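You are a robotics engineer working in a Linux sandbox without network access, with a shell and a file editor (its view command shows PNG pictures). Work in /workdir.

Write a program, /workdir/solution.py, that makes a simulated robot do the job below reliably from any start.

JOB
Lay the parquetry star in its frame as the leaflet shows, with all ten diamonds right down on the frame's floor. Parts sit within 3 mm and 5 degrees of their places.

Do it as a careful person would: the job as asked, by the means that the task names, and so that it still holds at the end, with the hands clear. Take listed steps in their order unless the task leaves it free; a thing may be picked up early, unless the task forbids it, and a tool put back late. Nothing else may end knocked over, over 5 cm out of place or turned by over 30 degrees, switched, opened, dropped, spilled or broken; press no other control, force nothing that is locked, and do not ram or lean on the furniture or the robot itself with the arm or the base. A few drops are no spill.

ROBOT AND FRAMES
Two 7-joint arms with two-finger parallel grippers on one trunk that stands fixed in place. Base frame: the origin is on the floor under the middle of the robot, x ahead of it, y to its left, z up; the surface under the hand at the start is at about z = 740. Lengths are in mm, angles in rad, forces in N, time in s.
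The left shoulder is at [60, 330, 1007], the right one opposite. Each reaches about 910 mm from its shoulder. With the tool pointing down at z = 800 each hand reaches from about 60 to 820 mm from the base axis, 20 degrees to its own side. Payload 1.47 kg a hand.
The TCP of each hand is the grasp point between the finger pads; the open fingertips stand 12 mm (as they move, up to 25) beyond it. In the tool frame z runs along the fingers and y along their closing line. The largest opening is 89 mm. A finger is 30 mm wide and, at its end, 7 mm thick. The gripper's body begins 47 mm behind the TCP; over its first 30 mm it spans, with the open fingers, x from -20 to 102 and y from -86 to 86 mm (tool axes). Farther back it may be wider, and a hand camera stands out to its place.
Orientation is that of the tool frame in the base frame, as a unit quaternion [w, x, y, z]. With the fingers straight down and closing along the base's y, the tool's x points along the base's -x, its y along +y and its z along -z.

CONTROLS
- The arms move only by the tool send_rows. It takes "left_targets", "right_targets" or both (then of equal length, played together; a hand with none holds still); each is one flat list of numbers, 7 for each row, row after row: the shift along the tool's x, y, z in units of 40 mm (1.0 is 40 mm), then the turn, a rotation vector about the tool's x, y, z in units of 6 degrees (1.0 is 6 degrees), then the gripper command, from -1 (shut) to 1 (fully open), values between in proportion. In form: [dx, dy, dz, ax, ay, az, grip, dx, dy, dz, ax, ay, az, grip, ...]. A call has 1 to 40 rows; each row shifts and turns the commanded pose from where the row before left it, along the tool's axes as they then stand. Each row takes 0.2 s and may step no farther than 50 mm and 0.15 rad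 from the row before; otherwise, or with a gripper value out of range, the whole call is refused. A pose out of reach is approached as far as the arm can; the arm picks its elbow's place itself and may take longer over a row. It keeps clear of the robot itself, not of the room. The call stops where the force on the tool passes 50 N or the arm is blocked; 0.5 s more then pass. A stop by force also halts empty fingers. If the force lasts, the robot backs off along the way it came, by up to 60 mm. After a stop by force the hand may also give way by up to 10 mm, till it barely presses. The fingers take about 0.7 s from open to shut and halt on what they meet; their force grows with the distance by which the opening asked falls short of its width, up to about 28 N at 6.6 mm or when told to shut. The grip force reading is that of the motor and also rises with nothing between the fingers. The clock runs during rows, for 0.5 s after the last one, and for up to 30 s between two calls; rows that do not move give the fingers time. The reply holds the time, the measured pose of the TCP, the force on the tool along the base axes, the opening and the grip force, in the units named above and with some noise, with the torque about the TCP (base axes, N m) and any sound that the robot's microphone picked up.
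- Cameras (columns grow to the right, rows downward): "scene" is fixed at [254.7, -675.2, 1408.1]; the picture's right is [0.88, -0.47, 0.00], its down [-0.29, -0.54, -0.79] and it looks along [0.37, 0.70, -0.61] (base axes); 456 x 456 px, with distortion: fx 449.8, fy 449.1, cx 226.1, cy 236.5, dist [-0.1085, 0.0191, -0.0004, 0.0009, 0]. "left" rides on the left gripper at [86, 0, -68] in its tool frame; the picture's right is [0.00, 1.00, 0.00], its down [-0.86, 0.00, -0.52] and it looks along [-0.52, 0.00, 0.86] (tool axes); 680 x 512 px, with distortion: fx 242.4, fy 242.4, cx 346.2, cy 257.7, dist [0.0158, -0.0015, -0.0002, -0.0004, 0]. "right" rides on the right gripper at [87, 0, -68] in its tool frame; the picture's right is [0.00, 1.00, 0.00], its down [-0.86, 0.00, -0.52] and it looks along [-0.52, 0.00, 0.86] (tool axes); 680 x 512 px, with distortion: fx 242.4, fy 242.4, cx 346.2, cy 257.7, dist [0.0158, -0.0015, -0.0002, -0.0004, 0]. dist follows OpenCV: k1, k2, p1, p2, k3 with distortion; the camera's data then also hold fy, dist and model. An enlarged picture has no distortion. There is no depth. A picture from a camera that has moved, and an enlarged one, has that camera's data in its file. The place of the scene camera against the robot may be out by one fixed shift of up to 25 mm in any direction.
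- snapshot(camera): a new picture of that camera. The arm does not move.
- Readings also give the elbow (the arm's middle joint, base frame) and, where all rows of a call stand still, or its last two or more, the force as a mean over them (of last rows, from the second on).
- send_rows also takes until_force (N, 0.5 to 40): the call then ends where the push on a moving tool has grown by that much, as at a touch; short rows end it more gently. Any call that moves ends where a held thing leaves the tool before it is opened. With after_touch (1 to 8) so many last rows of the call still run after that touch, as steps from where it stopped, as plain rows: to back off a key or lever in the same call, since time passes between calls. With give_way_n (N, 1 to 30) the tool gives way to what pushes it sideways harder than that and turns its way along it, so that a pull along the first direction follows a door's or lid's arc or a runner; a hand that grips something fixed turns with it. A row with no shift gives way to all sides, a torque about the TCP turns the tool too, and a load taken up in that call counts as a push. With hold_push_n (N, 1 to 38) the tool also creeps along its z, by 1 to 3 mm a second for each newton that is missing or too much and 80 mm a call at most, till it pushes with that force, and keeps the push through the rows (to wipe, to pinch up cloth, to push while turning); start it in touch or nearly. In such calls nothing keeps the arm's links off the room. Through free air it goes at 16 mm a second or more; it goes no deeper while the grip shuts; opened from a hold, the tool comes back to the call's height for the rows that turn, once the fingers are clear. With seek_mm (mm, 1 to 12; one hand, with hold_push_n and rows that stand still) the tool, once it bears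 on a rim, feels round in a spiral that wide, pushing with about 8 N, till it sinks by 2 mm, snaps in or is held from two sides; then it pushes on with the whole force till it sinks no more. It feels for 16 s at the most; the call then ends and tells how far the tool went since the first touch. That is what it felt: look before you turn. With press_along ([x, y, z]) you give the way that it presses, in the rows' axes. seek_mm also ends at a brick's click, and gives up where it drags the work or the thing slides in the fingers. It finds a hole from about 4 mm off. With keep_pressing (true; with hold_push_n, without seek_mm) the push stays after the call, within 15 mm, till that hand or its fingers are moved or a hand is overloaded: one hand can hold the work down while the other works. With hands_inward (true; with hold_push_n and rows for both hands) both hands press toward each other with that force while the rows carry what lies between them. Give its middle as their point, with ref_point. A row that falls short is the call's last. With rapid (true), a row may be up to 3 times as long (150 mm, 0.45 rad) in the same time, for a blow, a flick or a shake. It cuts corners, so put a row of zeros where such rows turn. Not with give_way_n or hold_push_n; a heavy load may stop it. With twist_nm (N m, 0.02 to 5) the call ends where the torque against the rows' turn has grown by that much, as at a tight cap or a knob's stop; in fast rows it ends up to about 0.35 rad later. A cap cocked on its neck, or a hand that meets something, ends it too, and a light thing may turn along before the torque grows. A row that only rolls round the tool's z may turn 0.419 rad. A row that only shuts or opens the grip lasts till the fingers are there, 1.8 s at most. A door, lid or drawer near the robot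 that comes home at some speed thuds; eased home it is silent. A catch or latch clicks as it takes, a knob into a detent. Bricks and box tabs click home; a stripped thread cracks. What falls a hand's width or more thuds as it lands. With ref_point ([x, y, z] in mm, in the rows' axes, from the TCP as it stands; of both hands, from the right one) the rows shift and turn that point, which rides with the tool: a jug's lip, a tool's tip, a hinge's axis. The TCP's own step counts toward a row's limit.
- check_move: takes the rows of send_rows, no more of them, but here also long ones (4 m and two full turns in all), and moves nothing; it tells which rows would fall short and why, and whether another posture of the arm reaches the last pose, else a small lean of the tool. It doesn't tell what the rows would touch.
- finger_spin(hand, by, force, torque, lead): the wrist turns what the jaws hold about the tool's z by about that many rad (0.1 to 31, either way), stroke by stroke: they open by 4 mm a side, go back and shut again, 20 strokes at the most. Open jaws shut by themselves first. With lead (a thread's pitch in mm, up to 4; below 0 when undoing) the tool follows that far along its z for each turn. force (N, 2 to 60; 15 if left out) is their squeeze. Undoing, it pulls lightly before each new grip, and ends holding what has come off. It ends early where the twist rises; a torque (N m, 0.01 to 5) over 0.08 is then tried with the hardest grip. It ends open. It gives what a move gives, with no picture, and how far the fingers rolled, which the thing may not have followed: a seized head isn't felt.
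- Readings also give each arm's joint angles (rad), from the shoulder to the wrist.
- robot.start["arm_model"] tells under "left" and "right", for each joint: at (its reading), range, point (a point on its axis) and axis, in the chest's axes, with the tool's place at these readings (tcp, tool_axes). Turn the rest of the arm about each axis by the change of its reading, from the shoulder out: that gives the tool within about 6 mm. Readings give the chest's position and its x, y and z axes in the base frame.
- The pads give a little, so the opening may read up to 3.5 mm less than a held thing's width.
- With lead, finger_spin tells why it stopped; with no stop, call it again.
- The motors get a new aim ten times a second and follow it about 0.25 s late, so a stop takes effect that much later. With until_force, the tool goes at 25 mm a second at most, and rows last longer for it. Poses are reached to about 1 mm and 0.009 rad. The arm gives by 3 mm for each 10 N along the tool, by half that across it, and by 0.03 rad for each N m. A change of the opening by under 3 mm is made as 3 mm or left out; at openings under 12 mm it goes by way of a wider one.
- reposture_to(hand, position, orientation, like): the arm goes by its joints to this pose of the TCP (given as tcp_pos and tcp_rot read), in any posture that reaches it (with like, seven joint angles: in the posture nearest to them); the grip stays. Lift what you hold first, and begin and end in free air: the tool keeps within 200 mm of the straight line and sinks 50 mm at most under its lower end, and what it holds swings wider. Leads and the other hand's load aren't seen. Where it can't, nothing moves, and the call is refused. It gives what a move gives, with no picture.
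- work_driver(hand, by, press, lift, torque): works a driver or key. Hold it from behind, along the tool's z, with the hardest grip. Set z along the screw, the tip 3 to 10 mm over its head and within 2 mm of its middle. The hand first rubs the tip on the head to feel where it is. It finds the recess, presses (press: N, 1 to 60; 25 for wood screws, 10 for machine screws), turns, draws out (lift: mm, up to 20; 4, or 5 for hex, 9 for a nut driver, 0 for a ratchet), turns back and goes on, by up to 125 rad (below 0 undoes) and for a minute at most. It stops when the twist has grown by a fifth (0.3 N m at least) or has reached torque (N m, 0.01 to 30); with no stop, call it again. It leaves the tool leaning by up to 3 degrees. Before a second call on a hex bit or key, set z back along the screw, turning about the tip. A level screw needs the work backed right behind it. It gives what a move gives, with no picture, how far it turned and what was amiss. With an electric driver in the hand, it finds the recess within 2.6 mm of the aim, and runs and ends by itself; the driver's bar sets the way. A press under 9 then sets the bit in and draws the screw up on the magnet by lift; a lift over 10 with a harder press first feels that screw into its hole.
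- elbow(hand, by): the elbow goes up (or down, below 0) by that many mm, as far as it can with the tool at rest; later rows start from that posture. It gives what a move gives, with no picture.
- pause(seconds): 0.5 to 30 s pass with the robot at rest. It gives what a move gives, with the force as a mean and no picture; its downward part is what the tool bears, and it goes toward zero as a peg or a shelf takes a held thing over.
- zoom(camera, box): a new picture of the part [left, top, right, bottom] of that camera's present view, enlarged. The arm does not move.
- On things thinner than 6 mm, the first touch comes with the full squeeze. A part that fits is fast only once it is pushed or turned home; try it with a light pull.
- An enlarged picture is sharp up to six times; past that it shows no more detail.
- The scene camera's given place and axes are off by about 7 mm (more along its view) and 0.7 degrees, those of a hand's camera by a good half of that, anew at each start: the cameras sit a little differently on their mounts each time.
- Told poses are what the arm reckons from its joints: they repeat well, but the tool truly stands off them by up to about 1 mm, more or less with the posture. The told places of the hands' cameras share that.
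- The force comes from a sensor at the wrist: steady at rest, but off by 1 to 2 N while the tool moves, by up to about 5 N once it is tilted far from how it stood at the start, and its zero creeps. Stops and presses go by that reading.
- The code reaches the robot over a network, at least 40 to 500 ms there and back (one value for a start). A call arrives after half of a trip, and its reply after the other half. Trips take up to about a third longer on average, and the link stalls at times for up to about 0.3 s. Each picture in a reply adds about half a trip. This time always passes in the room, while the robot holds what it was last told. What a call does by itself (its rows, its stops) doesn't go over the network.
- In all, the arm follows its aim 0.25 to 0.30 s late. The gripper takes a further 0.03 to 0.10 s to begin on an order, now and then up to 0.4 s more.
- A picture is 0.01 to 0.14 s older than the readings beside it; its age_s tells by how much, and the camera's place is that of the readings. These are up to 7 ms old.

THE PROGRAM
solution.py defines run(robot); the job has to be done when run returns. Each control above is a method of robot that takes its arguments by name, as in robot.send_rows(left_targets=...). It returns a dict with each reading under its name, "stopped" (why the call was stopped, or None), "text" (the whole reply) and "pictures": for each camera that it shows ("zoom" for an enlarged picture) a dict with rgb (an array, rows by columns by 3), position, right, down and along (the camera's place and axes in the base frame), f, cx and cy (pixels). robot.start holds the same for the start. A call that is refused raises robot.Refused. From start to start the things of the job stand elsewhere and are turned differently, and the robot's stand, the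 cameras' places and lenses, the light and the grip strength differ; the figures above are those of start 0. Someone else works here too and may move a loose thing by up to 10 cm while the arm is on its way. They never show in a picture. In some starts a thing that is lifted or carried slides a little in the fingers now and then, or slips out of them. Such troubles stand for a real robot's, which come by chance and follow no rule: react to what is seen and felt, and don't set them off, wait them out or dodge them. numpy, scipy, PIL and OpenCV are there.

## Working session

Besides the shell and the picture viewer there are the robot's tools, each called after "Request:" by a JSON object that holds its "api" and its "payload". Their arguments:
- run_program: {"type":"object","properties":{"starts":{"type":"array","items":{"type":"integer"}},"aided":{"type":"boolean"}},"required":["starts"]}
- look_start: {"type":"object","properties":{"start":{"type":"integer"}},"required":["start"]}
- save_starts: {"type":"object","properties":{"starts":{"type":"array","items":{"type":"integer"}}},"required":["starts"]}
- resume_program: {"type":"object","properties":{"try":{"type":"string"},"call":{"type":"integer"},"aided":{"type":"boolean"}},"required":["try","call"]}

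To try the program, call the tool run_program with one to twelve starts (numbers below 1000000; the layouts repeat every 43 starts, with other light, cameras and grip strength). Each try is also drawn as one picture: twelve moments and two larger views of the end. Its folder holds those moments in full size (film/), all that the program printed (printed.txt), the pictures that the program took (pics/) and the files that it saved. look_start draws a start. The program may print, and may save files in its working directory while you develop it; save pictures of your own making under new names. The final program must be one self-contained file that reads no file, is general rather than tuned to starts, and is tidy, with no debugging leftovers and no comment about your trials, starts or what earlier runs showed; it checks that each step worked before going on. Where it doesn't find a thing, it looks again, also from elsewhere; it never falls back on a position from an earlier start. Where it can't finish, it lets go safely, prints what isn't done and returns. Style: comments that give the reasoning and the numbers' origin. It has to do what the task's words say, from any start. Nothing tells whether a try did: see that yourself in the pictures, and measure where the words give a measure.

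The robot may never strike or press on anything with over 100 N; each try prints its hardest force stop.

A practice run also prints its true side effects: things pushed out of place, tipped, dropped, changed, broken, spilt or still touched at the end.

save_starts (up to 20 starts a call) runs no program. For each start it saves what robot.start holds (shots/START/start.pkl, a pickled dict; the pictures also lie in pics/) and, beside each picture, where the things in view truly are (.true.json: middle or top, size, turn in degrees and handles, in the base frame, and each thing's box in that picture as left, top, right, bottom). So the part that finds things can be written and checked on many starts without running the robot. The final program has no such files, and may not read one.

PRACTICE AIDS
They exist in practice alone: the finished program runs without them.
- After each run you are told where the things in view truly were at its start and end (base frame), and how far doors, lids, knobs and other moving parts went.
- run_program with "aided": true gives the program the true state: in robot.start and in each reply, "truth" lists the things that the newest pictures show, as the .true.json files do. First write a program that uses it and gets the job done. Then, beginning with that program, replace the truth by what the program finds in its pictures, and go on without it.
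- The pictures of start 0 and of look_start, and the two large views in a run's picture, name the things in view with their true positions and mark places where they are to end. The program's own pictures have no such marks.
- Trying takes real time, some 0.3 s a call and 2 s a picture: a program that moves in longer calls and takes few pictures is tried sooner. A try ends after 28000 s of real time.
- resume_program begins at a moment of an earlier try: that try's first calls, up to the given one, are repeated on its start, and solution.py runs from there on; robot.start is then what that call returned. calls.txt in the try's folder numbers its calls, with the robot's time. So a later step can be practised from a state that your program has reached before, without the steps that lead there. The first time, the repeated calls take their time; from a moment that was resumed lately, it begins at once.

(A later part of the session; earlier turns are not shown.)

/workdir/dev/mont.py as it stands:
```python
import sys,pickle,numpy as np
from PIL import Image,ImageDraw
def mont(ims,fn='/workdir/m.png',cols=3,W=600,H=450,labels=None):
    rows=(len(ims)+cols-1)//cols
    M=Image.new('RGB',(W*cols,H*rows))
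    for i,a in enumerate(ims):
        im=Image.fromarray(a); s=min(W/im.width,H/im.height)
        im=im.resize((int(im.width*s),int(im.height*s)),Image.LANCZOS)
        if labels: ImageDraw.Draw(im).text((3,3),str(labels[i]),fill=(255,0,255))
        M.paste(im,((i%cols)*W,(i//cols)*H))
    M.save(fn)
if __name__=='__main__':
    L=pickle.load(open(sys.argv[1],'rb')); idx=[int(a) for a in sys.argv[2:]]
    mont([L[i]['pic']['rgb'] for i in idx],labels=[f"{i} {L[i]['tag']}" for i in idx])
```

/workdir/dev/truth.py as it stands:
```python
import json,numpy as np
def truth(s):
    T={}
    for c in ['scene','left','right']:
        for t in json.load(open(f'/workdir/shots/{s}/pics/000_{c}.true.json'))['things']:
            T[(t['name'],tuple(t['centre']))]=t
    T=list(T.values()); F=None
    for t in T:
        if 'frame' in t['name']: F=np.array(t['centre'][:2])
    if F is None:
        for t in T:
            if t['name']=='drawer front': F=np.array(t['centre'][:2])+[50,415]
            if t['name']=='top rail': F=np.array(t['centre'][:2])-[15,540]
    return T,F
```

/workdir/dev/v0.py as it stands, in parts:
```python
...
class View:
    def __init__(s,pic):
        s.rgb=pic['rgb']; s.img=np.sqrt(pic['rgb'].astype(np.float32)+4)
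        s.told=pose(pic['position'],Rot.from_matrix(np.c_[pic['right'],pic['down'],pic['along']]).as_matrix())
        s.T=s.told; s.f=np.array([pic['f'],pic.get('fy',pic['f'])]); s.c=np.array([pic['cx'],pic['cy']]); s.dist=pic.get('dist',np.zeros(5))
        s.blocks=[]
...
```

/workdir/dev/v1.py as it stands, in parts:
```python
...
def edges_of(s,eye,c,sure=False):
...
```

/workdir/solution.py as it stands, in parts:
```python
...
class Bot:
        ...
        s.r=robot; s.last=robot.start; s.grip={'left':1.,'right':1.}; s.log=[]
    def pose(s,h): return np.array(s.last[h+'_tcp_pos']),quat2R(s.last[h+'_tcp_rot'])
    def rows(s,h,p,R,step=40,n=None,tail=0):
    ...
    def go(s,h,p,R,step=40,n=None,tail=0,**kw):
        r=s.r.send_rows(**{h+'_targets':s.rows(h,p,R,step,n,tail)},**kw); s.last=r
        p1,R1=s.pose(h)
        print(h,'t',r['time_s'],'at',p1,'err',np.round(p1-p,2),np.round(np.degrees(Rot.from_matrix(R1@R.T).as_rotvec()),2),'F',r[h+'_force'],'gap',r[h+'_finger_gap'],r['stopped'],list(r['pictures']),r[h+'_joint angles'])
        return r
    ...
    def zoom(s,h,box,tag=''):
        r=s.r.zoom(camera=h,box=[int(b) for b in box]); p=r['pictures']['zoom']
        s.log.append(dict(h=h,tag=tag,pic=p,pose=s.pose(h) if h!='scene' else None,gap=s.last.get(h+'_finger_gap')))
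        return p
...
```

```bash
mkdir -p /workdir/src; cd /workdir/src
cat > a_geom.py <<'EOF'
"""Lays the parquetry star: five broad diamonds round the middle of the frame, five slim ones between their tips.

The joints of the star are only 0.6 mm wide, finer than the cameras' told places.  So each hand first calibrates
its camera on the empty frame, and each diamond is measured against the frame in one picture while it hangs over
its place.  It then goes in under a force limit, is pressed home, and is checked by touch and by sight.
Lengths are in mm and angles in degrees.
"""
from collections import namedtuple

import cv2
import numpy as np
from numpy.linalg import inv, norm
from scipy import ndimage
from scipy.spatial.transform import Rotation

# Heights.  The table's is given; each hand ties its own readings to them by touching the frame's floor.
TABLE = 740.0
MAT = TABLE + 3             # the thin mat under the frame
FLOOR = MAT + 8             # the frame's bottom board
RIM = FLOOR + 10
THICK = 20.0                # of a diamond
TOPS = FLOOR + THICK        # of the laid star

# Plan sizes, measured with the hand cameras.
SIDE = 50.0                 # the pattern's edge; each diamond is cut 0.3 smaller all round
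INSET = 0.3
CHAMFER = 0.5               # on the diamonds' top edges only
FRAME_OUT, FRAME_IN, FRAME_CHAMFER = 97.5, 77.3, 0.8    # from the middle to the flats
MAT_HALF = 112.0

UP = np.array([0.0, 0.0, 1.0])


class Trouble(Exception):
    """A step did not end as planned; the job looks round and plans anew."""


# ---------------------------------------------------------------------------------------------------- geometry

def turn(degrees):
    """Rotation matrix of a rotation vector in degrees."""
    return cv2.Rodrigues(np.radians(np.asarray(degrees, float)))[0]


def turn_of(R):
    return np.degrees(Rotation.from_matrix(R).as_rotvec())


def pose(place, R=np.eye(3)):
    T = np.eye(4)
    T[:3, :3], T[:3, 3] = R, place
    return T


def flat(x, y, z, yaw):
    return pose([x, y, z], turn([0, 0, yaw]))


def apply(T, points):
    return np.asarray(points, float) @ T[:3, :3].T + T[:3, 3]


def nudge(T, step):
    """T shifted along, and turned about, its own axes."""
    return T @ pose(step[:3], turn(step[3:6]))


def heading(degrees):
    return np.array([np.cos(np.radians(degrees)), np.sin(np.radians(degrees))])


def bearing(v):
    return np.degrees(np.arctan2(v[1], v[0]))


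def wrap(degrees, period=360.0):
    return (degrees + period / 2) % period - period / 2


def tilt_of(T):
    return np.degrees(np.arccos(min(abs(T[2, 2]), 1.0)))


def tool_pose(q):
    """q = x, y, z, yaw, lean (about the closing line), roll.  With all angles 0 the fingers point down."""
    return pose(q[:3], turn([0, 0, q[3]]) @ turn([0, 180 + q[4], 0]) @ turn([q[5], 0, 0]))


def tool_angles(T, near_yaw):
    """The inverse of tool_pose, with the yaw nearest to the given one."""
    yaw, lean, roll = Rotation.from_matrix(turn([0, 180, 0]) @ T[:3, :3]).as_euler('ZYX', degrees=True)
    return np.r_[T[:3, 3], near_yaw + wrap(-yaw - near_yaw), lean, roll]


class Prism:
    """A convex outline (anticlockwise) drawn up from z0 to z1."""

    def __init__(self, outline, z0, z1):
        self.outline = np.array(outline, float)
        self.n = len(self.outline)
        along = np.roll(self.outline, -1, 0) - self.outline
        out = np.c_[along[:, 1], -along[:, 0]] / norm(along, axis=1)[:, None]
        self.normals = np.r_[np.c_[out, np.zeros(self.n)], [UP, -UP]]
        self.levels = np.r_[(out * self.outline).sum(1), z1, -z0]
        self.corners = np.r_[np.c_[self.outline, np.full(self.n, z1)], np.c_[self.outline, np.full(self.n, z0)]]

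    def outside_by(self, points):
        """How far points lie outside the nearest face's plane (below 0: inside)."""
        return (points @ self.normals.T - self.levels).max(-1)

    def hides(self, eye, points, grow):
        """Which sight lines from eye to points pass through the prism, grown all round."""
        room = self.levels + grow - self.normals @ eye
        rate = (points - eye) @ self.normals.T
        t = room / np.where(rate == 0, 1e-9, rate)
        return np.maximum(np.where(rate < 0, t, 0).max(1), 0) < np.minimum(np.where(rate >= 0, t, 1).min(1), 1)

    def edges(self, eye, chamfer=CHAMFER):
        """The edges seen from eye as (start, end, slack).  A chamfer in view may show either of its two lines,
        so it is given by its middle, and slack is the way from there to them."""
        front, n, C, edges = self.normals @ eye > self.levels, self.n, self.corners, []
        for i, N in enumerate(self.normals[:n]):
            j = (i + 1) % n
            if front[i] or front[n]:
                edges.append(chamfered(C[i], C[j], N, chamfer, eye))
            if front[i] or front[n + 1]:
                edges.append((C[n + i], C[n + j], 0 * N))
            if front[i] != front[j]:
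                edges.append((C[j], C[n + j], 0 * N))
        return edges


def chamfered(a, b, normal, size, eye):
    if (normal + UP) @ (eye - a) > 0:
        return a - size * (normal + UP) / 2, b - size * (normal + UP) / 2, size * (normal - UP) / 2
    return a - size * normal, b - size * normal, 0 * normal


def box(x0, x1, y0, y1, z0, z1):
    return Prism([[x0, y0], [x1, y0], [x1, y1], [x0, y1]], z0, z1)


class Diamond(Prism):
    """A kind of diamond, about its middle, with x along its long diagonal."""

    def __init__(self, name, half_angle):
        self.name, self.half_angle = name, half_angle
        h = np.radians(half_angle)
        self.long = SIDE * np.cos(h) - INSET / np.sin(h)
        self.short = self.long * np.tan(h)
        self.width = SIDE * np.sin(2 * h) - 2 * INSET       # between parallel sides
        super().__init__([[self.long, 0], [0, self.short], [-self.long, 0], [0, -self.short]], -THICK / 2, THICK / 2)


BROAD, SLIM = Diamond('broad', 36.0), Diamond('slim', 18.0)
Piece = namedtuple('Piece', 'kind T')

# The frame's own axes: origin in its middle at the rim's height, x through the corner farthest from the robot.
FRAME, HOLLOW = (Prism([heading(36 * i) * flats / np.cos(np.radians(18)) for i in range(10)], low - RIM, 0)
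                 for flats, low in ((FRAME_OUT, MAT), (FRAME_IN, FLOOR)))


def frame_edges(eye):
    """The frame's outline, and the inner edge of its rim."""
    edges = []
    for i in range(10):
        j, N = (i + 1) % 10, FRAME.normals[i]
        if N @ eye > FRAME.levels[i]:
            edges.append((FRAME.corners[10 + i], FRAME.corners[10 + j], 0 * N))
        elif (N + UP) @ (eye - FRAME.corners[i]) > 0:
            edges.append((FRAME.corners[i] - FRAME_CHAMFER * UP, FRAME.corners[j] - FRAME_CHAMFER * UP, 0 * N))
        else:
            edges.append(chamfered(FRAME.corners[i], FRAME.corners[j], N, FRAME_CHAMFER, eye))
        edges.append(chamfered(HOLLOW.corners[i], HOLLOW.corners[j], -N, FRAME_CHAMFER, eye))
    return edges


def tip_length(gap):
    """How far the fingertips stand beyond the TCP (they swing on links; measured by touching a flat top)."""
    return np.interp(gap, [0, 29, 48, 62, 89], [24.4, 25.0, 23.3, 20.7, 12.4])


def gripper_parts(gap):
    """Boxes round the gripper in its own axes: the body, then each finger's end, shank, knuckle and links."""
    tip, half = tip_length(gap), gap / 2
    parts = [box(-25, 30, -60, 60, -200, -47)]
    for side in (1, -1):
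        for x, y0, y1, z0, z1 in ((15, half + 1, half + 8, tip - 40, tip), (15, half + 1, half + 13, tip - 55, tip - 15),
                                  (17, half + 3, half + 32, tip - 62, tip - 36), (17, half + 5, 90, -70, tip - 55)):
            parts.append(box(-x, x, *sorted((side * y0, side * y1)), z0, z1))
    return parts

EOF
cat > b_view.py <<'EOF'

# ---------------------------------------------------------------------------------------------------- pictures

class View:
    """One picture with its camera.  blocks lists what stands in the way, as (prism, pose, margin)."""

    def __init__(self, picture, offset, mount, blocks, white):
        self.rgb = picture['rgb'].astype(np.float32)
        axes = Rotation.from_matrix(np.c_[picture['right'], picture['down'], picture['along']]).as_matrix()
        self.told = pose(np.array(picture['position']) - offset, axes)
        self.T = nudge(self.told, mount)
        self.f = np.array([picture['f'], picture.get('fy', picture['f'])])
        self.c = np.array([picture['cx'], picture['cy']])
        self.dist = picture.get('dist', np.zeros(5))
        self.blocks, self.white = blocks, white

    @property
    def eye(self):
        return self.T[:3, 3]

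    def project(self, points, T=None):
        T = self.T if T is None else T
        p = (np.asarray(points, float) - T[:3, 3]) @ T[:3, :3]
        depth = np.maximum(p[..., 2], 1e-3)
        x, y = p[..., 0] / depth, p[..., 1] / depth
        k1, k2, p1, p2 = self.dist[:4]
        if k1:
            r = np.minimum(x * x + y * y, 4)
            x, y = (x * (1 + k1 * r + k2 * r * r) + 2 * p1 * x * y + p2 * (r + 2 * x * x),
                    y * (1 + k1 * r + k2 * r * r) + 2 * p2 * x * y + p1 * (r + 2 * y * y))
        return np.stack([x, y], -1) * self.f + self.c

    def shows(self, points, others=()):
        """Which points are inside the picture with nothing known before them."""
        u = self.project(points)
        ok = ((u > 4) & (u < np.array(self.rgb.shape[1::-1]) - 5)).all(1)
        for prism, T, margin in list(self.blocks) + list(others):
            back = inv(T)
            ok &= ~prism.hides(apply(back, self.eye), apply(back, points), margin)
        return ok

    def sample(self, image, u):
        u = u.astype(np.float32)
        return cv2.remap(image, u[..., 0], u[..., 1], cv2.INTER_LINEAR, borderMode=cv2.BORDER_REPLICATE)

    def tones(self):
        """Redness, yellowness and brightness of each pixel as logarithms against the bare table, which takes
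        out the camera's colour cast and the strength of the light."""
        r, g, b = np.moveaxis(np.log((cv2.GaussianBlur(self.rgb, (0, 0), 1.0) + 2) / (self.white + 2)), 2, 0)
        return np.dstack([r - g, g - b, g]).astype(np.float32)

    def find_edges(self, points, directions, reach):
        """Searches up to reach mm across each expected edge point.  Gives the pixels found, the edges' normals
        in the picture, their strengths and the pixels to a mm."""
        u = self.project(points)
        along = self.project(points + 0.5 * directions) - u
        along /= norm(along, axis=1)[:, None] + 1e-9
        across = np.c_[-along[:, 1], along[:, 0]]
        scale = self.f[0] / np.maximum((points - self.eye) @ self.T[:3, 2], 1)
        window = np.maximum(reach * scale, 1.6)[:, None]
        half = int(2 * window.max()) + 9
        steps = np.arange(-half, half + 1) * 0.5
        profile = np.mean([self.sample(self.rgb, (u + k * along)[:, None] + steps[:, None] * across[:, None])
                           for k in range(-3, 4)], 0) + 4
        # The lens blurs light, not grey values: only with the gamma of 2.2 undone is the steepest point the edge.
        slope = ndimage.gaussian_filter1d(profile ** 2.2, 1.6, axis=1, order=1) / 2.2
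        grey = slope.mean(2, keepdims=True)
        steep = np.sqrt(grey[..., 0] ** 2 + 3 * ((slope - grey) ** 2).sum(2))
        strength = steep * ndimage.gaussian_filter1d(profile.mean(2), 8, axis=1) ** -1.7
        peak = (steep >= np.roll(steep, 1, 1)) & (steep > np.roll(steep, -1, 1)) & (np.abs(steps) <= window)
        score = strength * peak * np.exp(-(steps / window) ** 2)
        best, rows = np.clip(score.argmax(1), 1, len(steps) - 2), np.arange(len(u))
        a, b, c = (steep[rows, best + k] for k in (-1, 0, 1))
        shift = steps[best] + 0.25 * np.clip((a - c) / np.minimum(a - 2 * b + c, -1e-9), -1, 1)
        return u + shift[:, None] * across, across, np.where(score[rows, best] > 0, strength[rows, best], 0), scale


def edge_points(edges):
    """Points every 2 mm along edges, clear of their ends: places, directions, slacks."""
    rows = []
    for a, b, slack in edges:
        length = norm(b - a)
        t = np.linspace(1.5, length - 1.5, max(2, int(length / 2) - 1))[:, None]
        rows.append(np.c_[a + t * (b - a) / length, np.tile(np.r_[(b - a) / length, slack], (len(t), 1))])
    return np.split(np.concatenate(rows), 3, axis=1)


Fit = namedtuple('Fit', 'x share count')
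FAINT = 0.08    # edges weaker than this are no stronger than a picture's grain


def fit_edges(views, model, edges_of, spread, reaches, others=()):
    """Fits the numbers x for which model(x), a (camera pose, body pose) for each view, lays a body's edges on
    those in the pictures.  spread is how far each number is expected from 0; the search narrows through reaches.
    Gives x, the share of the edge points in view that were found in place, and their count."""
    prior = np.diag(np.asarray(spread, float) ** -2.0)
    x = np.zeros(len(prior))
    for reach in reaches:
        seen = []
        for view, (camera, T) in zip(views, model(x)):
            view.T = camera
            points, directions, slacks = edge_points(edges_of(apply(inv(T), view.eye)))
            ok = view.shows(apply(T, points), others)
            if ok.sum() < 10:
                return Fit(x, 0.0, 0)
            points, directions, slacks = points[ok], directions[ok], slacks[ok]
            u, across, strength, scale = view.find_edges(apply(T, points), directions @ T[:3, :3].T,
                                                         reach + norm(slacks, axis=1))
            slack = view.project(apply(T, points + slacks)) - view.project(apply(T, points))
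            seen.append((points, u, across / scale[:, None], strength, np.abs((slack * across).sum(1)) / scale, scale))

        def misses(x):
            return np.concatenate([((view.project(apply(T, s[0]), camera) - s[1]) * s[2]).sum(1)
                                   for view, (camera, T), s in zip(views, model(x), seen)])

        strength, slack, scale = (np.concatenate([s[k] for s in seen]) for k in (3, 4, 5))
        miss, start = misses(x), x
        J = np.stack([(misses(x + 1e-3 * d) - miss) / 1e-3 for d in np.eye(len(x))], 1)
        # Neighbouring points share their errors, so about 20 of them count as one measurement.
        trust = np.clip(strength / 0.3, 0, 1) * (strength > FAINT) / (20 * (0.05 ** 2 + slack ** 2 + (0.1 * reach) ** 2))
        for share in (0.7, 0.7, 0.4, 0.4, 0.4, 0.4):
            w = trust / (1 + ((miss + J @ (x - start)) / (share * reach + 2 * slack)) ** 2) ** 2
            x = np.linalg.solve(J.T @ (J * w[:, None]) + prior, J.T @ (w * (J @ start - miss)))
    in_place = (strength > FAINT) & (np.abs(misses(x)) < 0.25 + slack + 0.4 / scale)
    return Fit(x, in_place.mean(), len(in_place))


def fit_pose(views, T, edges_of, spread, reaches, others=()):
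    """fit_edges for the pose of one body near T; the result holds the pose in place of x."""
    cameras = [view.T for view in views]
    fit = fit_edges(views, lambda x: [(camera, nudge(T, x)) for camera in cameras], edges_of, spread, reaches, others)
    return fit._replace(x=nudge(T, fit.x))


class Grid:
    """Square cells over a part of the table; rows go with x and columns with y."""

    def __init__(self, middle, half, cell):
        self.origin, self.cell = np.asarray(middle[:2], float) - half, cell
        self.shape = tuple((2 * np.asarray(half) / cell).astype(int) + 1)
        self.xy = np.moveaxis(np.indices(self.shape), 0, 2) * cell + self.origin

    def points(self, z):
        return np.dstack([self.xy, np.full(self.shape, z)])

    def index(self, points):
        cells = np.rint((np.asarray(points)[..., :2] - self.origin) / self.cell).astype(int)
        return np.clip(cells[..., 0], 0, self.shape[0] - 1), np.clip(cells[..., 1], 0, self.shape[1] - 1)

    def plan(self, view, image, z):
        """The image as a plan of the level z, and which of its cells the view shows."""
        points = self.points(z)
        return view.sample(image, view.project(points)), view.shows(points.reshape(-1, 3)).reshape(self.shape)


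def table_colour(view):
    """The bare table is most of what a hand sees within 250 mm of the spot below its camera."""
    colours, shown = Grid(view.eye, (250, 250), 5.0).plan(view, view.rgb, TABLE)
    return np.median(colours[shown], 0)


def spot_frame(view):
    """The frame's pose in a wide view, or None: a disc of yellow wood of its size with none just around it."""
    grid = Grid(view.eye + [150, 0, 0], (350, 500), 3.0)
    tones, shown = grid.plan(view, view.tones(), RIM)
    wood = ((tones[..., 0] > 0.06) & (tones[..., 1] > 0.12) & shown).astype(np.float32)
    radius = norm(np.indices((81, 81)) - 40, axis=0) * grid.cell

    def share(area):
        area = area.astype(np.float32)
        return cv2.filter2D(wood, -1, area) / np.maximum(cv2.filter2D(shown.astype(np.float32), -1, area), area.sum() / 2)

    score = share((radius > 60) & (radius < FRAME_OUT)) - share((radius > FRAME_OUT + 8) & (radius < FRAME_OUT + 20))
    x, y = grid.xy[np.unravel_index(score.argmax(), grid.shape)]
    fits = [fit_pose([view], flat(x, y, RIM, yaw), frame_edges, [10, 10, 6, 0.4, 0.4, 10], (8, 4, 2, 1))
            for yaw in (-12, 0, 12)]
    best = max(fits, key=lambda fit: fit.share)
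    if score.max() < 0.5 or best.share < 0.5:
        return None
    return flat(*best.x[:2, 3], RIM, wrap(bearing(best.x[:, 0]), 36))

EOF
cat > d_hand.py <<'EOF'

# ------------------------------------------------------------------------------------------------------- hands

WIDE = 88.8     # the fully open gap


class Hand:
    """One arm with its camera.  Poses are q as in tool_pose, in axes that both hands share."""

    def __init__(self, robot, name):
        self.robot, self.name = robot, name
        self.side = 1 if name == 'left' else -1
        self.shoulder = np.array([60.0, 330.0 * self.side, 1007.0])
        self.offset = np.zeros(3)       # told places less shared ones
        self.mount = np.zeros(6)        # the camera's true pose against its told one
        self.white = None               # the bare table's colour in this camera
        self.opening = WIDE
        self.aim = np.zeros(6)
        self.read(robot.start)
        self.aim = self.q
        # Out of the other hand's way and above all that stands on the table.
        self.rest = np.array([340.0, 350.0 * self.side, 1010.0, 30.0 * self.side, 0, 0])

    def read(self, reply):
        w, x, y, z = reply[self.name + '_tcp_rot']
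        self.T = pose(np.array(reply[self.name + '_tcp_pos']) - self.offset, Rotation.from_quat([x, y, z, w]).as_matrix())
        self.q = tool_angles(self.T, self.aim[3])
        self.gap = reply[self.name + '_finger_gap']
        self.force = np.array(reply[self.name + '_force'])

    def shift_axes(self, step):
        self.offset = self.offset + step
        self.aim, self.q = (np.r_[q[:3] - step, q[3:]] for q in (self.aim, self.q))
        self.T = tool_pose(self.q)

    def rows(self, start, path, step, turn_step=8.0):
        """Rows from start through the poses of path.  The angles run evenly, so the wrist turns the way meant."""
        rows, grip = [], 2 * self.opening / WIDE - 1
        for end in path:
            count = int(np.ceil(max(norm(end[:3] - start[:3]) / step, norm(end[3:] - start[3:]) / turn_step, 1)))
            poses = [tool_pose(q) for q in np.linspace(start, end, count + 1)]
            for a, b in zip(poses, poses[1:]):
                change = inv(a) @ b
                rows.append([*(change[:3, 3] / 40), *(turn_of(change[:3, :3]) / 6), grip])
            start = end
        return rows

    def targets(self, rows):
        return {self.name + '_targets': [float(v) for row in rows for v in row]}

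    def send(self, path, step, **options):
        """Plays the path; gives why it was stopped, or None."""
        rows = self.rows(self.aim, path, step)
        self.aim = np.array(path[-1], float)
        for first in range(0, len(rows), 40):
            reply = self.robot.send_rows(**self.targets(rows[first:first + 40]), **options)
            self.read(reply)
            if reply['stopped']:
                self.aim = self.q
                return reply['stopped']
        return None

    def move(self, *path, step=45.0):
        """A move through free air, with a still row at its end for the arm to catch up."""
        path = [np.asarray(q, float) for q in path]
        stopped = self.send(path + path[-1:], step)
        if not stopped and norm(self.q[:3] - self.aim[:3]) > 2:
            stopped = self.send(path[-1:] * 3, step)
        if stopped or norm(self.q[:3] - self.aim[:3]) > 5 or norm(self.q[3:] - self.aim[3:]) > 3:
            self.aim = self.q
            raise Trouble('the %s arm did not get where it was sent (%s)' % (self.name, stopped))

    def at_height(self, z):
        return np.r_[self.aim[:2], z, self.aim[3:]]

    def grip(self, opening):
        self.opening = opening
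        self.send([self.aim], 1.0)

    def feel(self, z, force=3.0, step=1.5):
        """Sinks towards the height z; tells whether a touch ended that.  3 N is just over the sensor's error."""
        return self.send([self.at_height(z)], step, until_force=force) is not None

    def go_home(self):
        """Goes to rest in the posture with the elbow up and the wrist near one end of its turn (that of the start's
        readings), from which rows can turn the tool towards the other hand by most of a full turn."""
        x, y, z, w = Rotation.from_matrix(tool_pose(self.rest)[:3, :3]).as_quat()
        like = [0.0, -0.3, 0.0, 2.1, 0.0, 1.3, -2.5]
        reply = self.robot.reposture_to(hand=self.name, position=[float(v) for v in self.rest[:3] + self.offset],
                                        orientation=[float(v) for v in (w, x, y, z)], like=like)
        self.aim = self.rest
        self.read(reply)
        self.aim = self.q

    def look(self, points=None, part=None):
        """A picture: the whole view, the given part of it, or the part that holds the given points."""
        blocks = [(prism, self.T, 1.0) for prism in gripper_parts(self.gap)]
        if points is not None:
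            # The camera's place and lens as the task gives them; the margin covers how they vary.
            p = apply(inv(self.T @ pose([86.5, 0, -68], np.c_[[0, 1, 0], [-0.855, 0, -0.519], [-0.519, 0, 0.855]])), points)
            u = p[:, :2] / np.maximum(p[:, 2:], 1) * 242.4 + [346, 258]
            part = np.r_[np.clip(u.min(0) - 15, 0, [600, 452]), np.clip(u.max(0) + 15, [80, 60], [680, 512])]
        if part is None:
            picture = self.robot.snapshot(camera=self.name)['pictures'][self.name]
        else:
            picture = self.robot.zoom(camera=self.name, box=[int(v) for v in part])['pictures']['zoom']
        return View(picture, self.offset, self.mount, blocks, self.white)

EOF
cat > e_collect.py <<'EOF'

class Job:
    def __init__(self, robot):
        self.hands = [Hand(robot, 'left'), Hand(robot, 'right')]
        self.frame = None

    def find_frame(self):
        for x, y in ((450, 100), (550, 300), (330, 60)):
            for hand in self.hands:
                hand.move([x, y * hand.side, 1060, 10 * hand.side, 0, 0])
                view = hand.look()
                hand.white = view.white = table_colour(view)
                frame = spot_frame(view)
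                if frame is not None:
                    return frame, hand
                hand.move(hand.rest)
        raise Trouble('the frame was not found')

    def calibrate(self, hand, first):
        middle = self.frame[:2, 3]
        near = middle + 40 * heading(bearing(hand.shoulder[:2] - middle))
        hand.opening = 0.0
        tip = tip_length(0)
        hand.move([*near, hand.aim[2], 30 * hand.side, 0, 0], [*near, RIM + 30 + tip, 30 * hand.side, 0, 0])
        hand.move(hand.at_height(FLOOR + 8 + tip), step=10)
        if not hand.feel(FLOOR - 8 + tip):
            raise Trouble('no floor was felt in the frame')
        print('touch', hand.q[2] - tip - FLOOR, hand.force, hand.gap)
        hand.shift_axes([0, 0, hand.q[2] - tip - FLOOR])
        hand.move(hand.at_height(RIM + 60))
        hand.opening = WIDE
        views = []
        for yaw, z, back in ((140, 900, 0), (80, 845, 10), (20, 900, 20)):
            hand.move([*(near - back * heading(yaw * hand.side)), z, yaw * hand.side, 0, 0])
            views.append(hand.look(apply(self.frame, FRAME.corners * 1.05)))

        def model(x):
            frame = nudge(self.frame, [x[6], x[7], 0, 0, 0, x[8]])
            return [(nudge(view.told, x[:6]), frame) for view in views]

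        fit = fit_edges(views, model, frame_edges, [4, 4, 4, 0.4, 0.4, 0.4, 15, 15, 3], (10, 8, 4, 2, 1, 0.5, 0.4))
        print('cal', np.round(fit.x, 2), fit.share, fit.count)
        hand.mount = fit.x[:6]
        frame = model(fit.x)[0][1]
        if first:
            self.frame = frame
        else:
            hand.shift_axes(frame[:3, 3] - self.frame[:3, 3])
        print(np.round(frame[:3, 3], 2), round(bearing(frame[:, 0]), 2), hand.offset)


def run(robot):
    job = Job(robot)
    for hand in job.hands:
        hand.go_home()
    job.frame, hand = job.find_frame()
    print('frame', job.frame[:3, 3], bearing(job.frame[:, 0]))
    for h in sorted(job.hands, key=lambda h: h is not hand):
        job.calibrate(h, h is hand)
        x, y = job.frame[:2, 3]
        for dx, dy, yaw in ((-85, 240, 15), (-85, 90, 15)):
            h.move([x + dx, y + dy * h.side, 1060, yaw * h.side, 0, 0])
            if dy > 100:
                h.look()
                h.look([[x + a, y + b * h.side, TABLE] for a in (-260, 200) for b in (60, 420)])
        h.look()
        h.move(h.rest)
    NOTE['frame'] = job.frame
EOF
cat > z_debug.py <<'EOF'

# ---- practice only
import pickle as _pk, sys as _sys, traceback as _tb
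LOG = []; NOTE = {}
_look = Hand.look
_vinit = View.__init__
def _vi(self, picture, offset, mount, blocks, white):
    _vinit(self, picture, offset, mount, blocks, white); self._pic = picture
View.__init__ = _vi
def _lk(self, *a, **k):
    v = _look(self, *a, **k); p = dict(v._pic)
    p['rgb'] = cv2.imencode('.png', np.asarray(p['rgb']))[1]
    f = _sys._getframe(1)
    LOG.append(dict(h=self.name, tag=f.f_code.co_name, pic=p, offset=self.offset.copy(), mount=self.mount.copy(), T=self.T.copy(), q=self.q.copy(), gap=self.gap, white=self.white))
    return v
Hand.look = _lk
_run = run
def run(robot):
    np.set_printoptions(precision=2, suppress=True, linewidth=200)
    try:
        _run(robot)
    except Exception:
        print(_tb.format_exc())
    _pk.dump((LOG, NOTE), open('log.pkl', 'wb'))
EOF
cat a_geom.py b_view.py d_hand.py e_collect.py z_debug.py > ../solution.py
cd ..; cat > dev/tf.py <<'EOF'
import sys,pickle; sys.path[:0]=['/workdir','/workdir/dev']
from solution import *
from truth import truth
import time
np.set_printoptions(precision=1,suppress=True,linewidth=200)
for s in range(0,43,2):
    d=pickle.load(open(f'/workdir/shots/{s}/start.pkl','rb'))
    class R: start=d
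    out=[]
    for n in ('left','right'):
        h=Hand(R,n); v=View(d['pictures'][n],h.offset,h.mount,[(p,h.T,1.) for p in gripper_parts(h.gap)],None)
        v.white=table_colour(v); t=time.time(); F=spot_frame(v)
        out.append(None if F is None else (F[:2,3]-truth(s)[1],round(float(bearing(F[:,0])),1)))
    print(s,out,v.white,round(time.time()-t,2))
EOF
python dev/tf.py
```

```text
0 [(array([-3.1,  2.4]), -0.4), (array([1.3, 0.8]), 0.2)] [164.8 146.1 124.9] 0.36
2 [(array([-2.6, -3.6]), -0.0), (array([-3.1, -0.4]), 0.0)] [155.1 158.4 142.3] 0.36
4 [None, (array([6.2, 0.4]), -0.1)] [163.9 162.3 151.5] 0.35
6 [(array([-0.4, -1. ]), 0.4), (array([-4.6, -2. ]), -0.3)] [140.5 145.1 138.4] 0.36
8 [(array([-2.4, -6.8]), 0.0), (array([-5.2, -0.7]), -0.1)] [171.8 168.1 150.4] 0.36
10 [(array([-0.2,  4.6]), 0.2), (array([-0.3,  0.1]), -0.6)] [123.5 124.2 118.8] 0.36
12 [(array([ 0.7, -2.2]), 0.5), (array([1.9, 2. ]), 0.3)] [158.9 163.7 155.1] 0.36
14 [(array([ 7.1, -0.9]), 0.1), (array([-2.4, -2.3]), 0.1)] [144.8 134.8 119.6] 0.37
16 [(array([ 0.8, -5. ]), 0.0), None] [190.4 189.4 172. ] 0.33
18 [(array([4.5, 3.1]), 0.2), (array([ 7.5, -0.2]), 0.3)] [143.3 133.  113.3] 0.35
20 [(array([-2.3, -9.1]), -0.3), (array([2. , 0.5]), -0.0)] [131.1 133.4 123.8] 0.31
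22 [(array([-4.8, -0.8]), -0.2), None] [208.1 206.7 182.5] 0.37
24 [(array([-5.1,  1.8]), 0.5), (array([ 1.4, -2.4]), -0.5)] [160.2 159.9 142.9] 0.37
26 [(array([-3.8,  7.4]), 0.1), (array([-0.4, -0.1]), -0.1)] [135.9 125.9 110.1] 0.36
28 [(array([ 4.2, -4.3]), 0.4), None] [163.6 163.1 147.6] 0.35
30 [(array([-3.8,  0.4]), 0.5), (array([-2.9, -1.5]), -0.3)] [152.  148.8 136.3] 0.36
32 [(array([1.9, 1.5]), 0.3), (array([ 3.3, -4.3]), 0.1)] [148.3 143.9 125.6] 0.37
34 [(array([7.4, 2.3]), 0.3), None] [157.2 164.3 156.9] 0.37
36 [(array([2.7, 0.7]), 0.4), None] [154.1 151.  139.6] 0.29
38 [(array([-8.3, -0.7]), -0.4), None] [157.5 150.4 136.1] 0.33
40 [(array([ 2.2, -3.4]), -0.4), (array([-1.2, -1. ]), 0.1)] [124.2 122.1 114.5] 0.31
42 [(array([-1.9,  0.3]), 0.0), None] [157.7 153.1 145.6] 0.26
```

Request:
{"api": "run_program", "payload": {"starts": [0,33,36,8,16,22]}}

```text
start 0: the program ran to its end; ended at 65 s after 38 calls; force stops 0; side effects: none; picture: runs/011_start0/film.png
truly, at the start (base frame, mm): broad diamond middle [572.0, 134.0, 750.0], turned -81.0 degrees; broad diamond middle [592.0, 276.0, 750.0], turned -98.0 degrees; broad diamond middle [674.0, 171.0, 750.0], turned -87.0 degrees; broad diamond middle [770.0, 130.0, 750.0], turned -99.0 degrees; broad diamond middle [732.0, 287.0, 750.0], turned -86.0 degrees; slim diamond middle [489.0, -195.0, 750.0], turned -101.0 degrees; slim diamond middle [549.0, -254.0, 750.0], turned -88.0 degrees; slim diamond middle [602.0, -327.0, 750.0], turned -67.0 degrees; slim diamond middle [707.0, -243.0, 750.0], turned -83.0 degrees; slim diamond middle [750.0, -364.0, 750.0], turned -75.0 degrees; brass finial middle [538.0, 490.0, 895.0], turned -180.0 degrees; ten-sided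 frame middle [635.0, -50.0, 752.0], turned -90.0 degrees; spindle middle [584.0, 490.0, 816.0], turned -180.0 degrees; top rail middle [650.0, 490.0, 868.0], turned 180.0 degrees; drawer front middle [585.0, -465.0, 808.0], turned 0.0 degrees; spindle middle [628.0, 490.0, 816.0], turned 180.0 degrees
truly, at the end (base frame, mm): broad diamond middle [572.0, 134.0, 750.0], turned -81.0 degrees; broad diamond middle [592.0, 276.0, 750.0], turned -98.0 degrees; broad diamond middle [674.0, 171.0, 750.0], turned -87.0 degrees; broad diamond middle [770.0, 130.0, 750.0], turned -99.0 degrees; broad diamond middle [732.0, 287.0, 750.0], turned -86.0 degrees; slim diamond middle [489.0, -195.0, 750.0], turned -101.0 degrees; slim diamond middle [549.0, -254.0, 750.0], turned -88.0 degrees; slim diamond middle [602.0, -327.0, 750.0], turned -67.0 degrees; slim diamond middle [707.0, -243.0, 750.0], turned -83.0 degrees; slim diamond middle [750.0, -364.0, 750.0], turned -75.0 degrees; brass finial middle [538.0, 490.0, 895.0], turned -180.0 degrees; spindle middle [584.0, 490.0, 816.0], turned -180.0 degrees; drawer front middle [585.0, -465.0, 808.0], turned 0.0 degrees; top rail middle [650.0, 490.0, 868.0], turned 180.0 degrees; spindle middle [628.0, 490.0, 816.0], turned 180.0 degrees; divider middle [645.0, -465.0, 800.0], turned 0.0 degrees
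frame [631.14 -47.14 761.  ] -0.4619067524273604
touch 0.0 [-0.3  0.2  0.4] 0.0
cal [-2.27  0.67 -0.57 -0.14 -0.33  0.    3.21 -3.02 -0.22] 0.9117647058823529 1564
[634.33 -50.19 761.  ] -0.68 [0. 0. 0.]
touch 0.39999999999997726 [0.1 0.1 0.3] 0.0
cal [ 0.17  2.05 -3.8   0.13 -0.24  0.01  1.57 -0.34  0.88] 0.9726984126984127 1575
[635.9  -50.54 761.  ] 0.2 [ 1.57 -0.36  0.4 ]

start 33: the program ran to its end; ended at 62 s after 39 calls; force stops 0; side effects: none; picture: runs/011_start33/film.png
truly, at the start (base frame, mm): broad diamond middle [523.0, 90.0, 750.0], turned -91.0 degrees; broad diamond middle [600.0, 227.0, 750.0], turned -86.0 degrees; broad diamond middle [626.0, 140.0, 750.0], turned -91.0 degrees; broad diamond middle [728.0, 80.0, 750.0], turned -108.0 degrees; broad diamond middle [725.0, 168.0, 750.0], turned -90.0 degrees; slim diamond middle [397.0, -157.0, 750.0], turned -77.0 degrees; slim diamond middle [508.0, -405.0, 750.0], turned -122.0 degrees; slim diamond middle [600.0, -318.0, 750.0], turned -76.0 degrees; slim diamond middle [715.0, -272.0, 750.0], turned -103.0 degrees; slim diamond middle [705.0, -364.0, 750.0], turned 153.0 degrees; brass finial middle [488.0, 440.0, 895.0], turned -180.0 degrees; drawer front middle [535.0, -515.0, 808.0], turned 0.0 degrees; top rail middle [600.0, 440.0, 868.0], turned 180.0 degrees; spindle middle [534.0, 440.0, 816.0], turned -180.0 degrees; divider middle [595.0, -515.0, 800.0], turned 0.0 degrees; spindle middle [578.0, 440.0, 816.0], turned 180.0 degrees
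truly, at the end (base frame, mm): broad diamond middle [523.0, 90.0, 750.0], turned -91.0 degrees; broad diamond middle [600.0, 227.0, 750.0], turned -86.0 degrees; broad diamond middle [626.0, 140.0, 750.0], turned -91.0 degrees; broad diamond middle [728.0, 80.0, 750.0], turned -108.0 degrees; broad diamond middle [725.0, 168.0, 750.0], turned -90.0 degrees; slim diamond middle [397.0, -157.0, 750.0], turned -77.0 degrees; slim diamond middle [508.0, -405.0, 750.0], turned -122.0 degrees; slim diamond middle [600.0, -318.0, 750.0], turned -76.0 degrees; slim diamond middle [715.0, -272.0, 750.0], turned -103.0 degrees; slim diamond middle [705.0, -364.0, 750.0], turned 153.0 degrees; brass finial middle [488.0, 440.0, 895.0], turned -180.0 degrees; spindle middle [534.0, 440.0, 816.0], turned -180.0 degrees; top rail middle [600.0, 440.0, 868.0], turned 180.0 degrees; spindle middle [578.0, 440.0, 816.0], turned 180.0 degrees; drawer front middle [535.0, -515.0, 808.0], turned 0.0 degrees; spindle middle [622.0, 440.0, 816.0], turned 180.0 degrees
frame [ 580.66 -106.52  761.  ] -0.3610674396764609
touch -0.6999999999999318 [-0.2  0.1  0.6] 0.0
cal [ 6.11 -2.65  7.15 -0.1  -0.44  0.47  2.8   5.78 -0.77] 0.9453860640301318 1593
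[ 583.49 -100.76  761.  ] -1.13 [ 0.   0.  -0.7]
touch 0.3000000000000682 [-0.1 -0.2  0.5] 0.0
cal [ 0.85  6.36  8.23 -0.05  0.54 -0.27  1.19  0.49  1.52] 0.9108653220559532 1537
[ 584.69 -100.3   761.  ] 0.39 [1.2  0.46 0.3 ]

start 36: the program ran to its end; ended at 70 s after 36 calls; force stops 0; side effects: none; picture: runs/011_start36/film.png
truly, at the start (base frame, mm): broad diamond middle [536.0, 220.0, 750.0], turned -76.0 degrees; broad diamond middle [660.0, 374.0, 750.0], turned -84.0 degrees; broad diamond middle [662.0, 268.0, 750.0], turned -82.0 degrees; broad diamond middle [762.0, 232.0, 750.0], turned -89.0 degrees; broad diamond middle [777.0, 310.0, 750.0], turned -91.0 degrees; slim diamond middle [621.0, -113.0, 750.0], turned -72.0 degrees; slim diamond middle [489.0, -116.0, 750.0], turned -90.0 degrees; slim diamond middle [567.0, -216.0, 750.0], turned -118.0 degrees; slim diamond middle [746.0, -132.0, 750.0], turned -65.0 degrees; slim diamond middle [695.0, -247.0, 750.0], turned -65.0 degrees; brass finial middle [538.0, 590.0, 895.0], turned -180.0 degrees; drawer front middle [585.0, -365.0, 808.0], turned 0.0 degrees; lower drawer side middle [620.0, -580.0, 755.0], turned -90.0 degrees; ten-sided frame middle [635.0, 50.0, 752.0], turned -90.0 degrees; spindle middle [584.0, 590.0, 816.0], turned -180.0 degrees; divider middle [645.0, -365.0, 800.0], turned 0.0 degrees
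truly, at the end (base frame, mm): broad diamond middle [536.0, 220.0, 750.0], turned -76.0 degrees; broad diamond middle [660.0, 374.0, 750.0], turned -84.0 degrees; broad diamond middle [662.0, 268.0, 750.0], turned -82.0 degrees; broad diamond middle [762.0, 232.0, 750.0], turned -89.0 degrees; broad diamond middle [777.0, 310.0, 750.0], turned -91.0 degrees; slim diamond middle [621.0, -113.0, 750.0], turned -72.0 degrees; slim diamond middle [489.0, -116.0, 750.0], turned -90.0 degrees; slim diamond middle [567.0, -216.0, 750.0], turned -118.0 degrees; slim diamond middle [746.0, -132.0, 750.0], turned -65.0 degrees; slim diamond middle [695.0, -247.0, 750.0], turned -65.0 degrees; drawer front middle [585.0, -365.0, 808.0], turned 0.0 degrees; brass finial middle [538.0, 590.0, 895.0], turned -180.0 degrees; divider middle [645.0, -365.0, 800.0], turned 0.0 degrees; spindle middle [584.0, 590.0, 816.0], turned -180.0 degrees; divider middle [695.0, -365.0, 800.0], turned 0.0 degrees; top rail middle [650.0, 590.0, 868.0], turned 180.0 degrees
frame [637.03  51.21 761.  ] 0.11378829554556803
touch -0.39999999999997726 [ 0.1 -0.1  0. ] 0.0
cal [ 3.64 -0.86  2.93  0.39 -0.53  0.46 -1.79  0.41 -0.61] 0.930188679245283 1590
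[635.24  51.61 761.  ] -0.49 [ 0.   0.  -0.4]
touch -0.10000000000002274 [0.  0.2 0.5] 0.0
cal [ 2.59 -1.3  -4.47 -0.04  0.08  0.37 -0.2  -0.4   0.3 ] 0.9652996845425867 1585
[635.04  51.21 761.  ] -0.2 [-0.2 -0.4 -0.1]

start 8: the program ran to its end; ended at 65 s after 37 calls; force stops 0; side effects: none; picture: runs/011_start8/film.png
truly, at the start (base frame, mm): broad diamond middle [491.0, 132.0, 750.0], turned -82.0 degrees; broad diamond middle [461.0, 226.0, 750.0], turned -71.0 degrees; broad diamond middle [617.0, 161.0, 750.0], turned -85.0 degrees; broad diamond middle [718.0, 140.0, 750.0], turned -96.0 degrees; broad diamond middle [642.0, 286.0, 750.0], turned -99.0 degrees; slim diamond middle [511.0, -240.0, 750.0], turned -87.0 degrees; slim diamond middle [452.0, -340.0, 750.0], turned -108.0 degrees; slim diamond middle [625.0, -278.0, 750.0], turned -86.0 degrees; slim diamond middle [679.0, -220.0, 750.0], turned -99.0 degrees; slim diamond middle [682.0, -384.0, 750.0], turned -85.0 degrees; brass finial middle [488.0, 490.0, 895.0], turned -180.0 degrees; ten-sided frame middle [585.0, -50.0, 752.0], turned -90.0 degrees; top rail middle [600.0, 490.0, 868.0], turned 180.0 degrees; spindle middle [534.0, 490.0, 816.0], turned -180.0 degrees; spindle middle [578.0, 490.0, 816.0], turned 180.0 degrees
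truly, at the end (base frame, mm): broad diamond middle [491.0, 132.0, 750.0], turned -82.0 degrees; broad diamond middle [461.0, 226.0, 750.0], turned -71.0 degrees; broad diamond middle [617.0, 161.0, 750.0], turned -85.0 degrees; broad diamond middle [718.0, 140.0, 750.0], turned -96.0 degrees; broad diamond middle [642.0, 286.0, 750.0], turned -99.0 degrees; slim diamond middle [511.0, -240.0, 750.0], turned -87.0 degrees; slim diamond middle [452.0, -340.0, 750.0], turned -108.0 degrees; slim diamond middle [625.0, -278.0, 750.0], turned -86.0 degrees; slim diamond middle [679.0, -220.0, 750.0], turned -99.0 degrees; slim diamond middle [682.0, -384.0, 750.0], turned -85.0 degrees; brass finial middle [488.0, 490.0, 895.0], turned -180.0 degrees; drawer front middle [535.0, -465.0, 808.0], turned 0.0 degrees; spindle middle [534.0, 490.0, 816.0], turned -180.0 degrees; top rail middle [600.0, 490.0, 868.0], turned 180.0 degrees; spindle middle [578.0, 490.0, 816.0], turned 180.0 degrees; divider middle [595.0, -465.0, 800.0], turned 0.0 degrees
frame [583.93 -57.12 761.  ] -0.11939628912828226
touch -0.1999999999999318 [-0.2  0.2  0.3] 0.0
cal [ 4.6  -1.08  8.75  0.04  0.31  0.57  2.05  8.47 -0.37] 0.9546313799621928 1587
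[586.   -48.65 761.  ] -0.49 [ 0.   0.  -0.2]
touch -0.1999999999999318 [0.4 0.  0.3] 0.0
cal [ 2.52 -1.45  8.84 -0.16 -0.16  0.06 -1.42 -0.54  0.49] 0.9639696586599241 1582
[584.57 -49.17 761.  ] -0.0 [-1.42 -0.53 -0.2 ]

start 16: the program ran to its end; ended at 62 s after 37 calls; force stops 0; side effects: none; picture: runs/011_start16/film.png
truly, at the start (base frame, mm): broad diamond middle [578.0, 268.0, 750.0], turned -77.0 degrees; broad diamond middle [570.0, 387.0, 750.0], turned -90.0 degrees; broad diamond middle [668.0, 362.0, 750.0], turned -90.0 degrees; broad diamond middle [752.0, 271.0, 750.0], turned -105.0 degrees; broad diamond middle [770.0, 375.0, 750.0], turned -83.0 degrees; slim diamond middle [616.0, -81.0, 750.0], turned -85.0 degrees; slim diamond middle [640.0, -214.0, 750.0], turned -99.0 degrees; slim diamond middle [662.0, -147.0, 750.0], turned -76.0 degrees; slim diamond middle [734.0, -56.0, 750.0], turned -85.0 degrees; slim diamond middle [770.0, -158.0, 750.0], turned -81.0 degrees; lower drawer side middle [620.0, -530.0, 755.0], turned -90.0 degrees; brass finial middle [538.0, 640.0, 895.0], turned -180.0 degrees; drawer front middle [585.0, -315.0, 808.0], turned 0.0 degrees; divider middle [645.0, -315.0, 800.0], turned 0.0 degrees; ten-sided frame middle [635.0, 100.0, 752.0], turned -90.0 degrees
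truly, at the end (base frame, mm): broad diamond middle [578.0, 268.0, 750.0], turned -77.0 degrees; broad diamond middle [570.0, 387.0, 750.0], turned -90.0 degrees; broad diamond middle [668.0, 362.0, 750.0], turned -90.0 degrees; broad diamond middle [752.0, 271.0, 750.0], turned -105.0 degrees; broad diamond middle [770.0, 375.0, 750.0], turned -83.0 degrees; slim diamond middle [616.0, -81.0, 750.0], turned -85.0 degrees; slim diamond middle [640.0, -214.0, 750.0], turned -99.0 degrees; slim diamond middle [662.0, -147.0, 750.0], turned -76.0 degrees; slim diamond middle [734.0, -56.0, 750.0], turned -85.0 degrees; slim diamond middle [770.0, -158.0, 750.0], turned -81.0 degrees; drawer front middle [585.0, -315.0, 808.0], turned 0.0 degrees; brass finial middle [538.0, 640.0, 895.0], turned -180.0 degrees; divider middle [645.0, -315.0, 800.0], turned 0.0 degrees; divider middle [695.0, -315.0, 800.0], turned 0.0 degrees; slotted block middle [670.0, -315.0, 755.0], turned 0.0 degrees; lower drawer side middle [620.0, -530.0, 755.0], turned -90.0 degrees
frame [636.23  96.43 761.  ] -0.3391282372744513
touch 0.6000000000000227 [0.1 0.  0.7] 0.0
cal [ 3.   -1.71  0.32 -0.   -0.35  0.33 -1.11  1.43 -0.3 ] 0.9634760705289672 1588
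[635.12  97.86 761.  ] -0.64 [0.  0.  0.6]
touch -0.1999999999999318 [ 0.4 -0.2 -0.6] 0.0
cal [-1.28 -1.01  1.99  0.02 -0.29 -0.67  0.84  1.45  1.33] 0.8926553672316384 1593
[635.97  99.3  761.  ] 0.69 [ 0.85  1.44 -0.2 ]

start 22: the program ran to its end; ended at 61 s after 36 calls; force stops 0; side effects: none; picture: runs/011_start22/film.png
truly, at the start (base frame, mm): broad diamond middle [469.0, 130.0, 750.0], turned -59.0 degrees; broad diamond middle [504.0, 276.0, 750.0], turned 153.0 degrees; broad diamond middle [610.0, 159.0, 750.0], turned -51.0 degrees; broad diamond middle [719.0, 142.0, 750.0], turned -97.0 degrees; broad diamond middle [633.0, 282.0, 750.0], turned -107.0 degrees; slim diamond middle [522.0, -231.0, 750.0], turned -96.0 degrees; slim diamond middle [564.0, -370.0, 750.0], turned -133.0 degrees; slim diamond middle [610.0, -280.0, 750.0], turned -92.0 degrees; slim diamond middle [702.0, -209.0, 750.0], turned -68.0 degrees; slim diamond middle [707.0, -351.0, 750.0], turned -81.0 degrees; drawer front middle [535.0, -465.0, 808.0], turned 0.0 degrees; divider middle [595.0, -465.0, 800.0], turned 0.0 degrees; divider middle [645.0, -465.0, 800.0], turned 0.0 degrees; drawer back middle [695.0, -465.0, 808.0], turned 0.0 degrees; slotted block middle [620.0, -465.0, 755.0], turned 0.0 degrees; ten-sided frame middle [585.0, -50.0, 752.0], turned -90.0 degrees
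truly, at the end (base frame, mm): broad diamond middle [469.0, 130.0, 750.0], turned -59.0 degrees; broad diamond middle [504.0, 276.0, 750.0], turned 153.0 degrees; broad diamond middle [610.0, 159.0, 750.0], turned -51.0 degrees; broad diamond middle [719.0, 142.0, 750.0], turned -97.0 degrees; broad diamond middle [633.0, 282.0, 750.0], turned -107.0 degrees; slim diamond middle [522.0, -231.0, 750.0], turned -96.0 degrees; slim diamond middle [564.0, -370.0, 750.0], turned -133.0 degrees; slim diamond middle [610.0, -280.0, 750.0], turned -92.0 degrees; slim diamond middle [702.0, -209.0, 750.0], turned -68.0 degrees; slim diamond middle [707.0, -351.0, 750.0], turned -81.0 degrees; brass finial middle [488.0, 490.0, 895.0], turned -180.0 degrees; spindle middle [534.0, 490.0, 816.0], turned -180.0 degrees; drawer front middle [535.0, -465.0, 808.0], turned 0.0 degrees; top rail middle [600.0, 490.0, 868.0], turned 180.0 degrees; spindle middle [578.0, 490.0, 816.0], turned 180.0 degrees; divider middle [595.0, -465.0, 800.0], turned 0.0 degrees
frame [581.4  -51.47 761.  ] -0.14475267625595123
touch 1.1000000000000227 [-0.2  0.2  0.5] 0.0
cal [-0.21  0.39 13.36  0.49  0.07  0.53  3.86  2.21 -0.43] 0.9435535599743425 1559
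[585.26 -49.27 761.  ] -0.57 [0.  0.  1.1]
touch 0.20000000000004547 [ 0.2 -0.2  0.1] 0.0
cal [ 1.55 -1.6  -5.05  0.16 -0.25 -0.09 -0.24 -0.99  0.75] 0.9375 1584
[585.01 -50.26 761.  ] 0.18 [-0.25 -0.99  0.2 ]
```

```bash
cd /workdir; cat > dev/lg.py <<'EOF'
import sys,pickle,cv2,numpy as np
sys.path[:0]=['/workdir','/workdir/dev']
import solution as S
from mont import mont
np.set_printoptions(precision=2,suppress=True,linewidth=200)
def load(run):
    L,N=pickle.load(open(f'/workdir/runs/{run}/log.pkl','rb'))
    for l in L: l['pic']['rgb']=cv2.imdecode(l['pic']['rgb'],1)
    return L,N
def view(l,L=None):
    w=l['white']
    v=S.View(l['pic'],l['offset'],l['mount'],[(p,l['T'],1.) for p in S.gripper_parts(l['gap'])],w)
    if w is None: v.white=S.table_colour(v)
    return v
if __name__=='__main__':
    L,N=load(sys.argv[1])
    if len(sys.argv)==2:
        print(' '.join(f"{i}:{l['h'][0]}:{l['tag']}" for i,l in enumerate(L)))
    else:
        idx=[int(a) for a in sys.argv[2:]]; n=len(idx); c=min(n,3 if n>4 else 2)
        mont([L[i]['pic']['rgb'] for i in idx],cols=c,W=500 if n>4 else 680,H=377 if n>4 else 513,labels=[f"{i} {L[i]['tag']}" for i in idx])
EOF
python dev/lg.py 011_start22; python dev/lg.py 011_start22 4 5 6 10 11 12
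```

```text
0:l:find_frame 1:l:calibrate 2:l:calibrate 3:l:calibrate 4:l:run 5:l:run 6:l:run 7:r:calibrate 8:r:calibrate 9:r:calibrate 10:r:run 11:r:run 12:r:run
```

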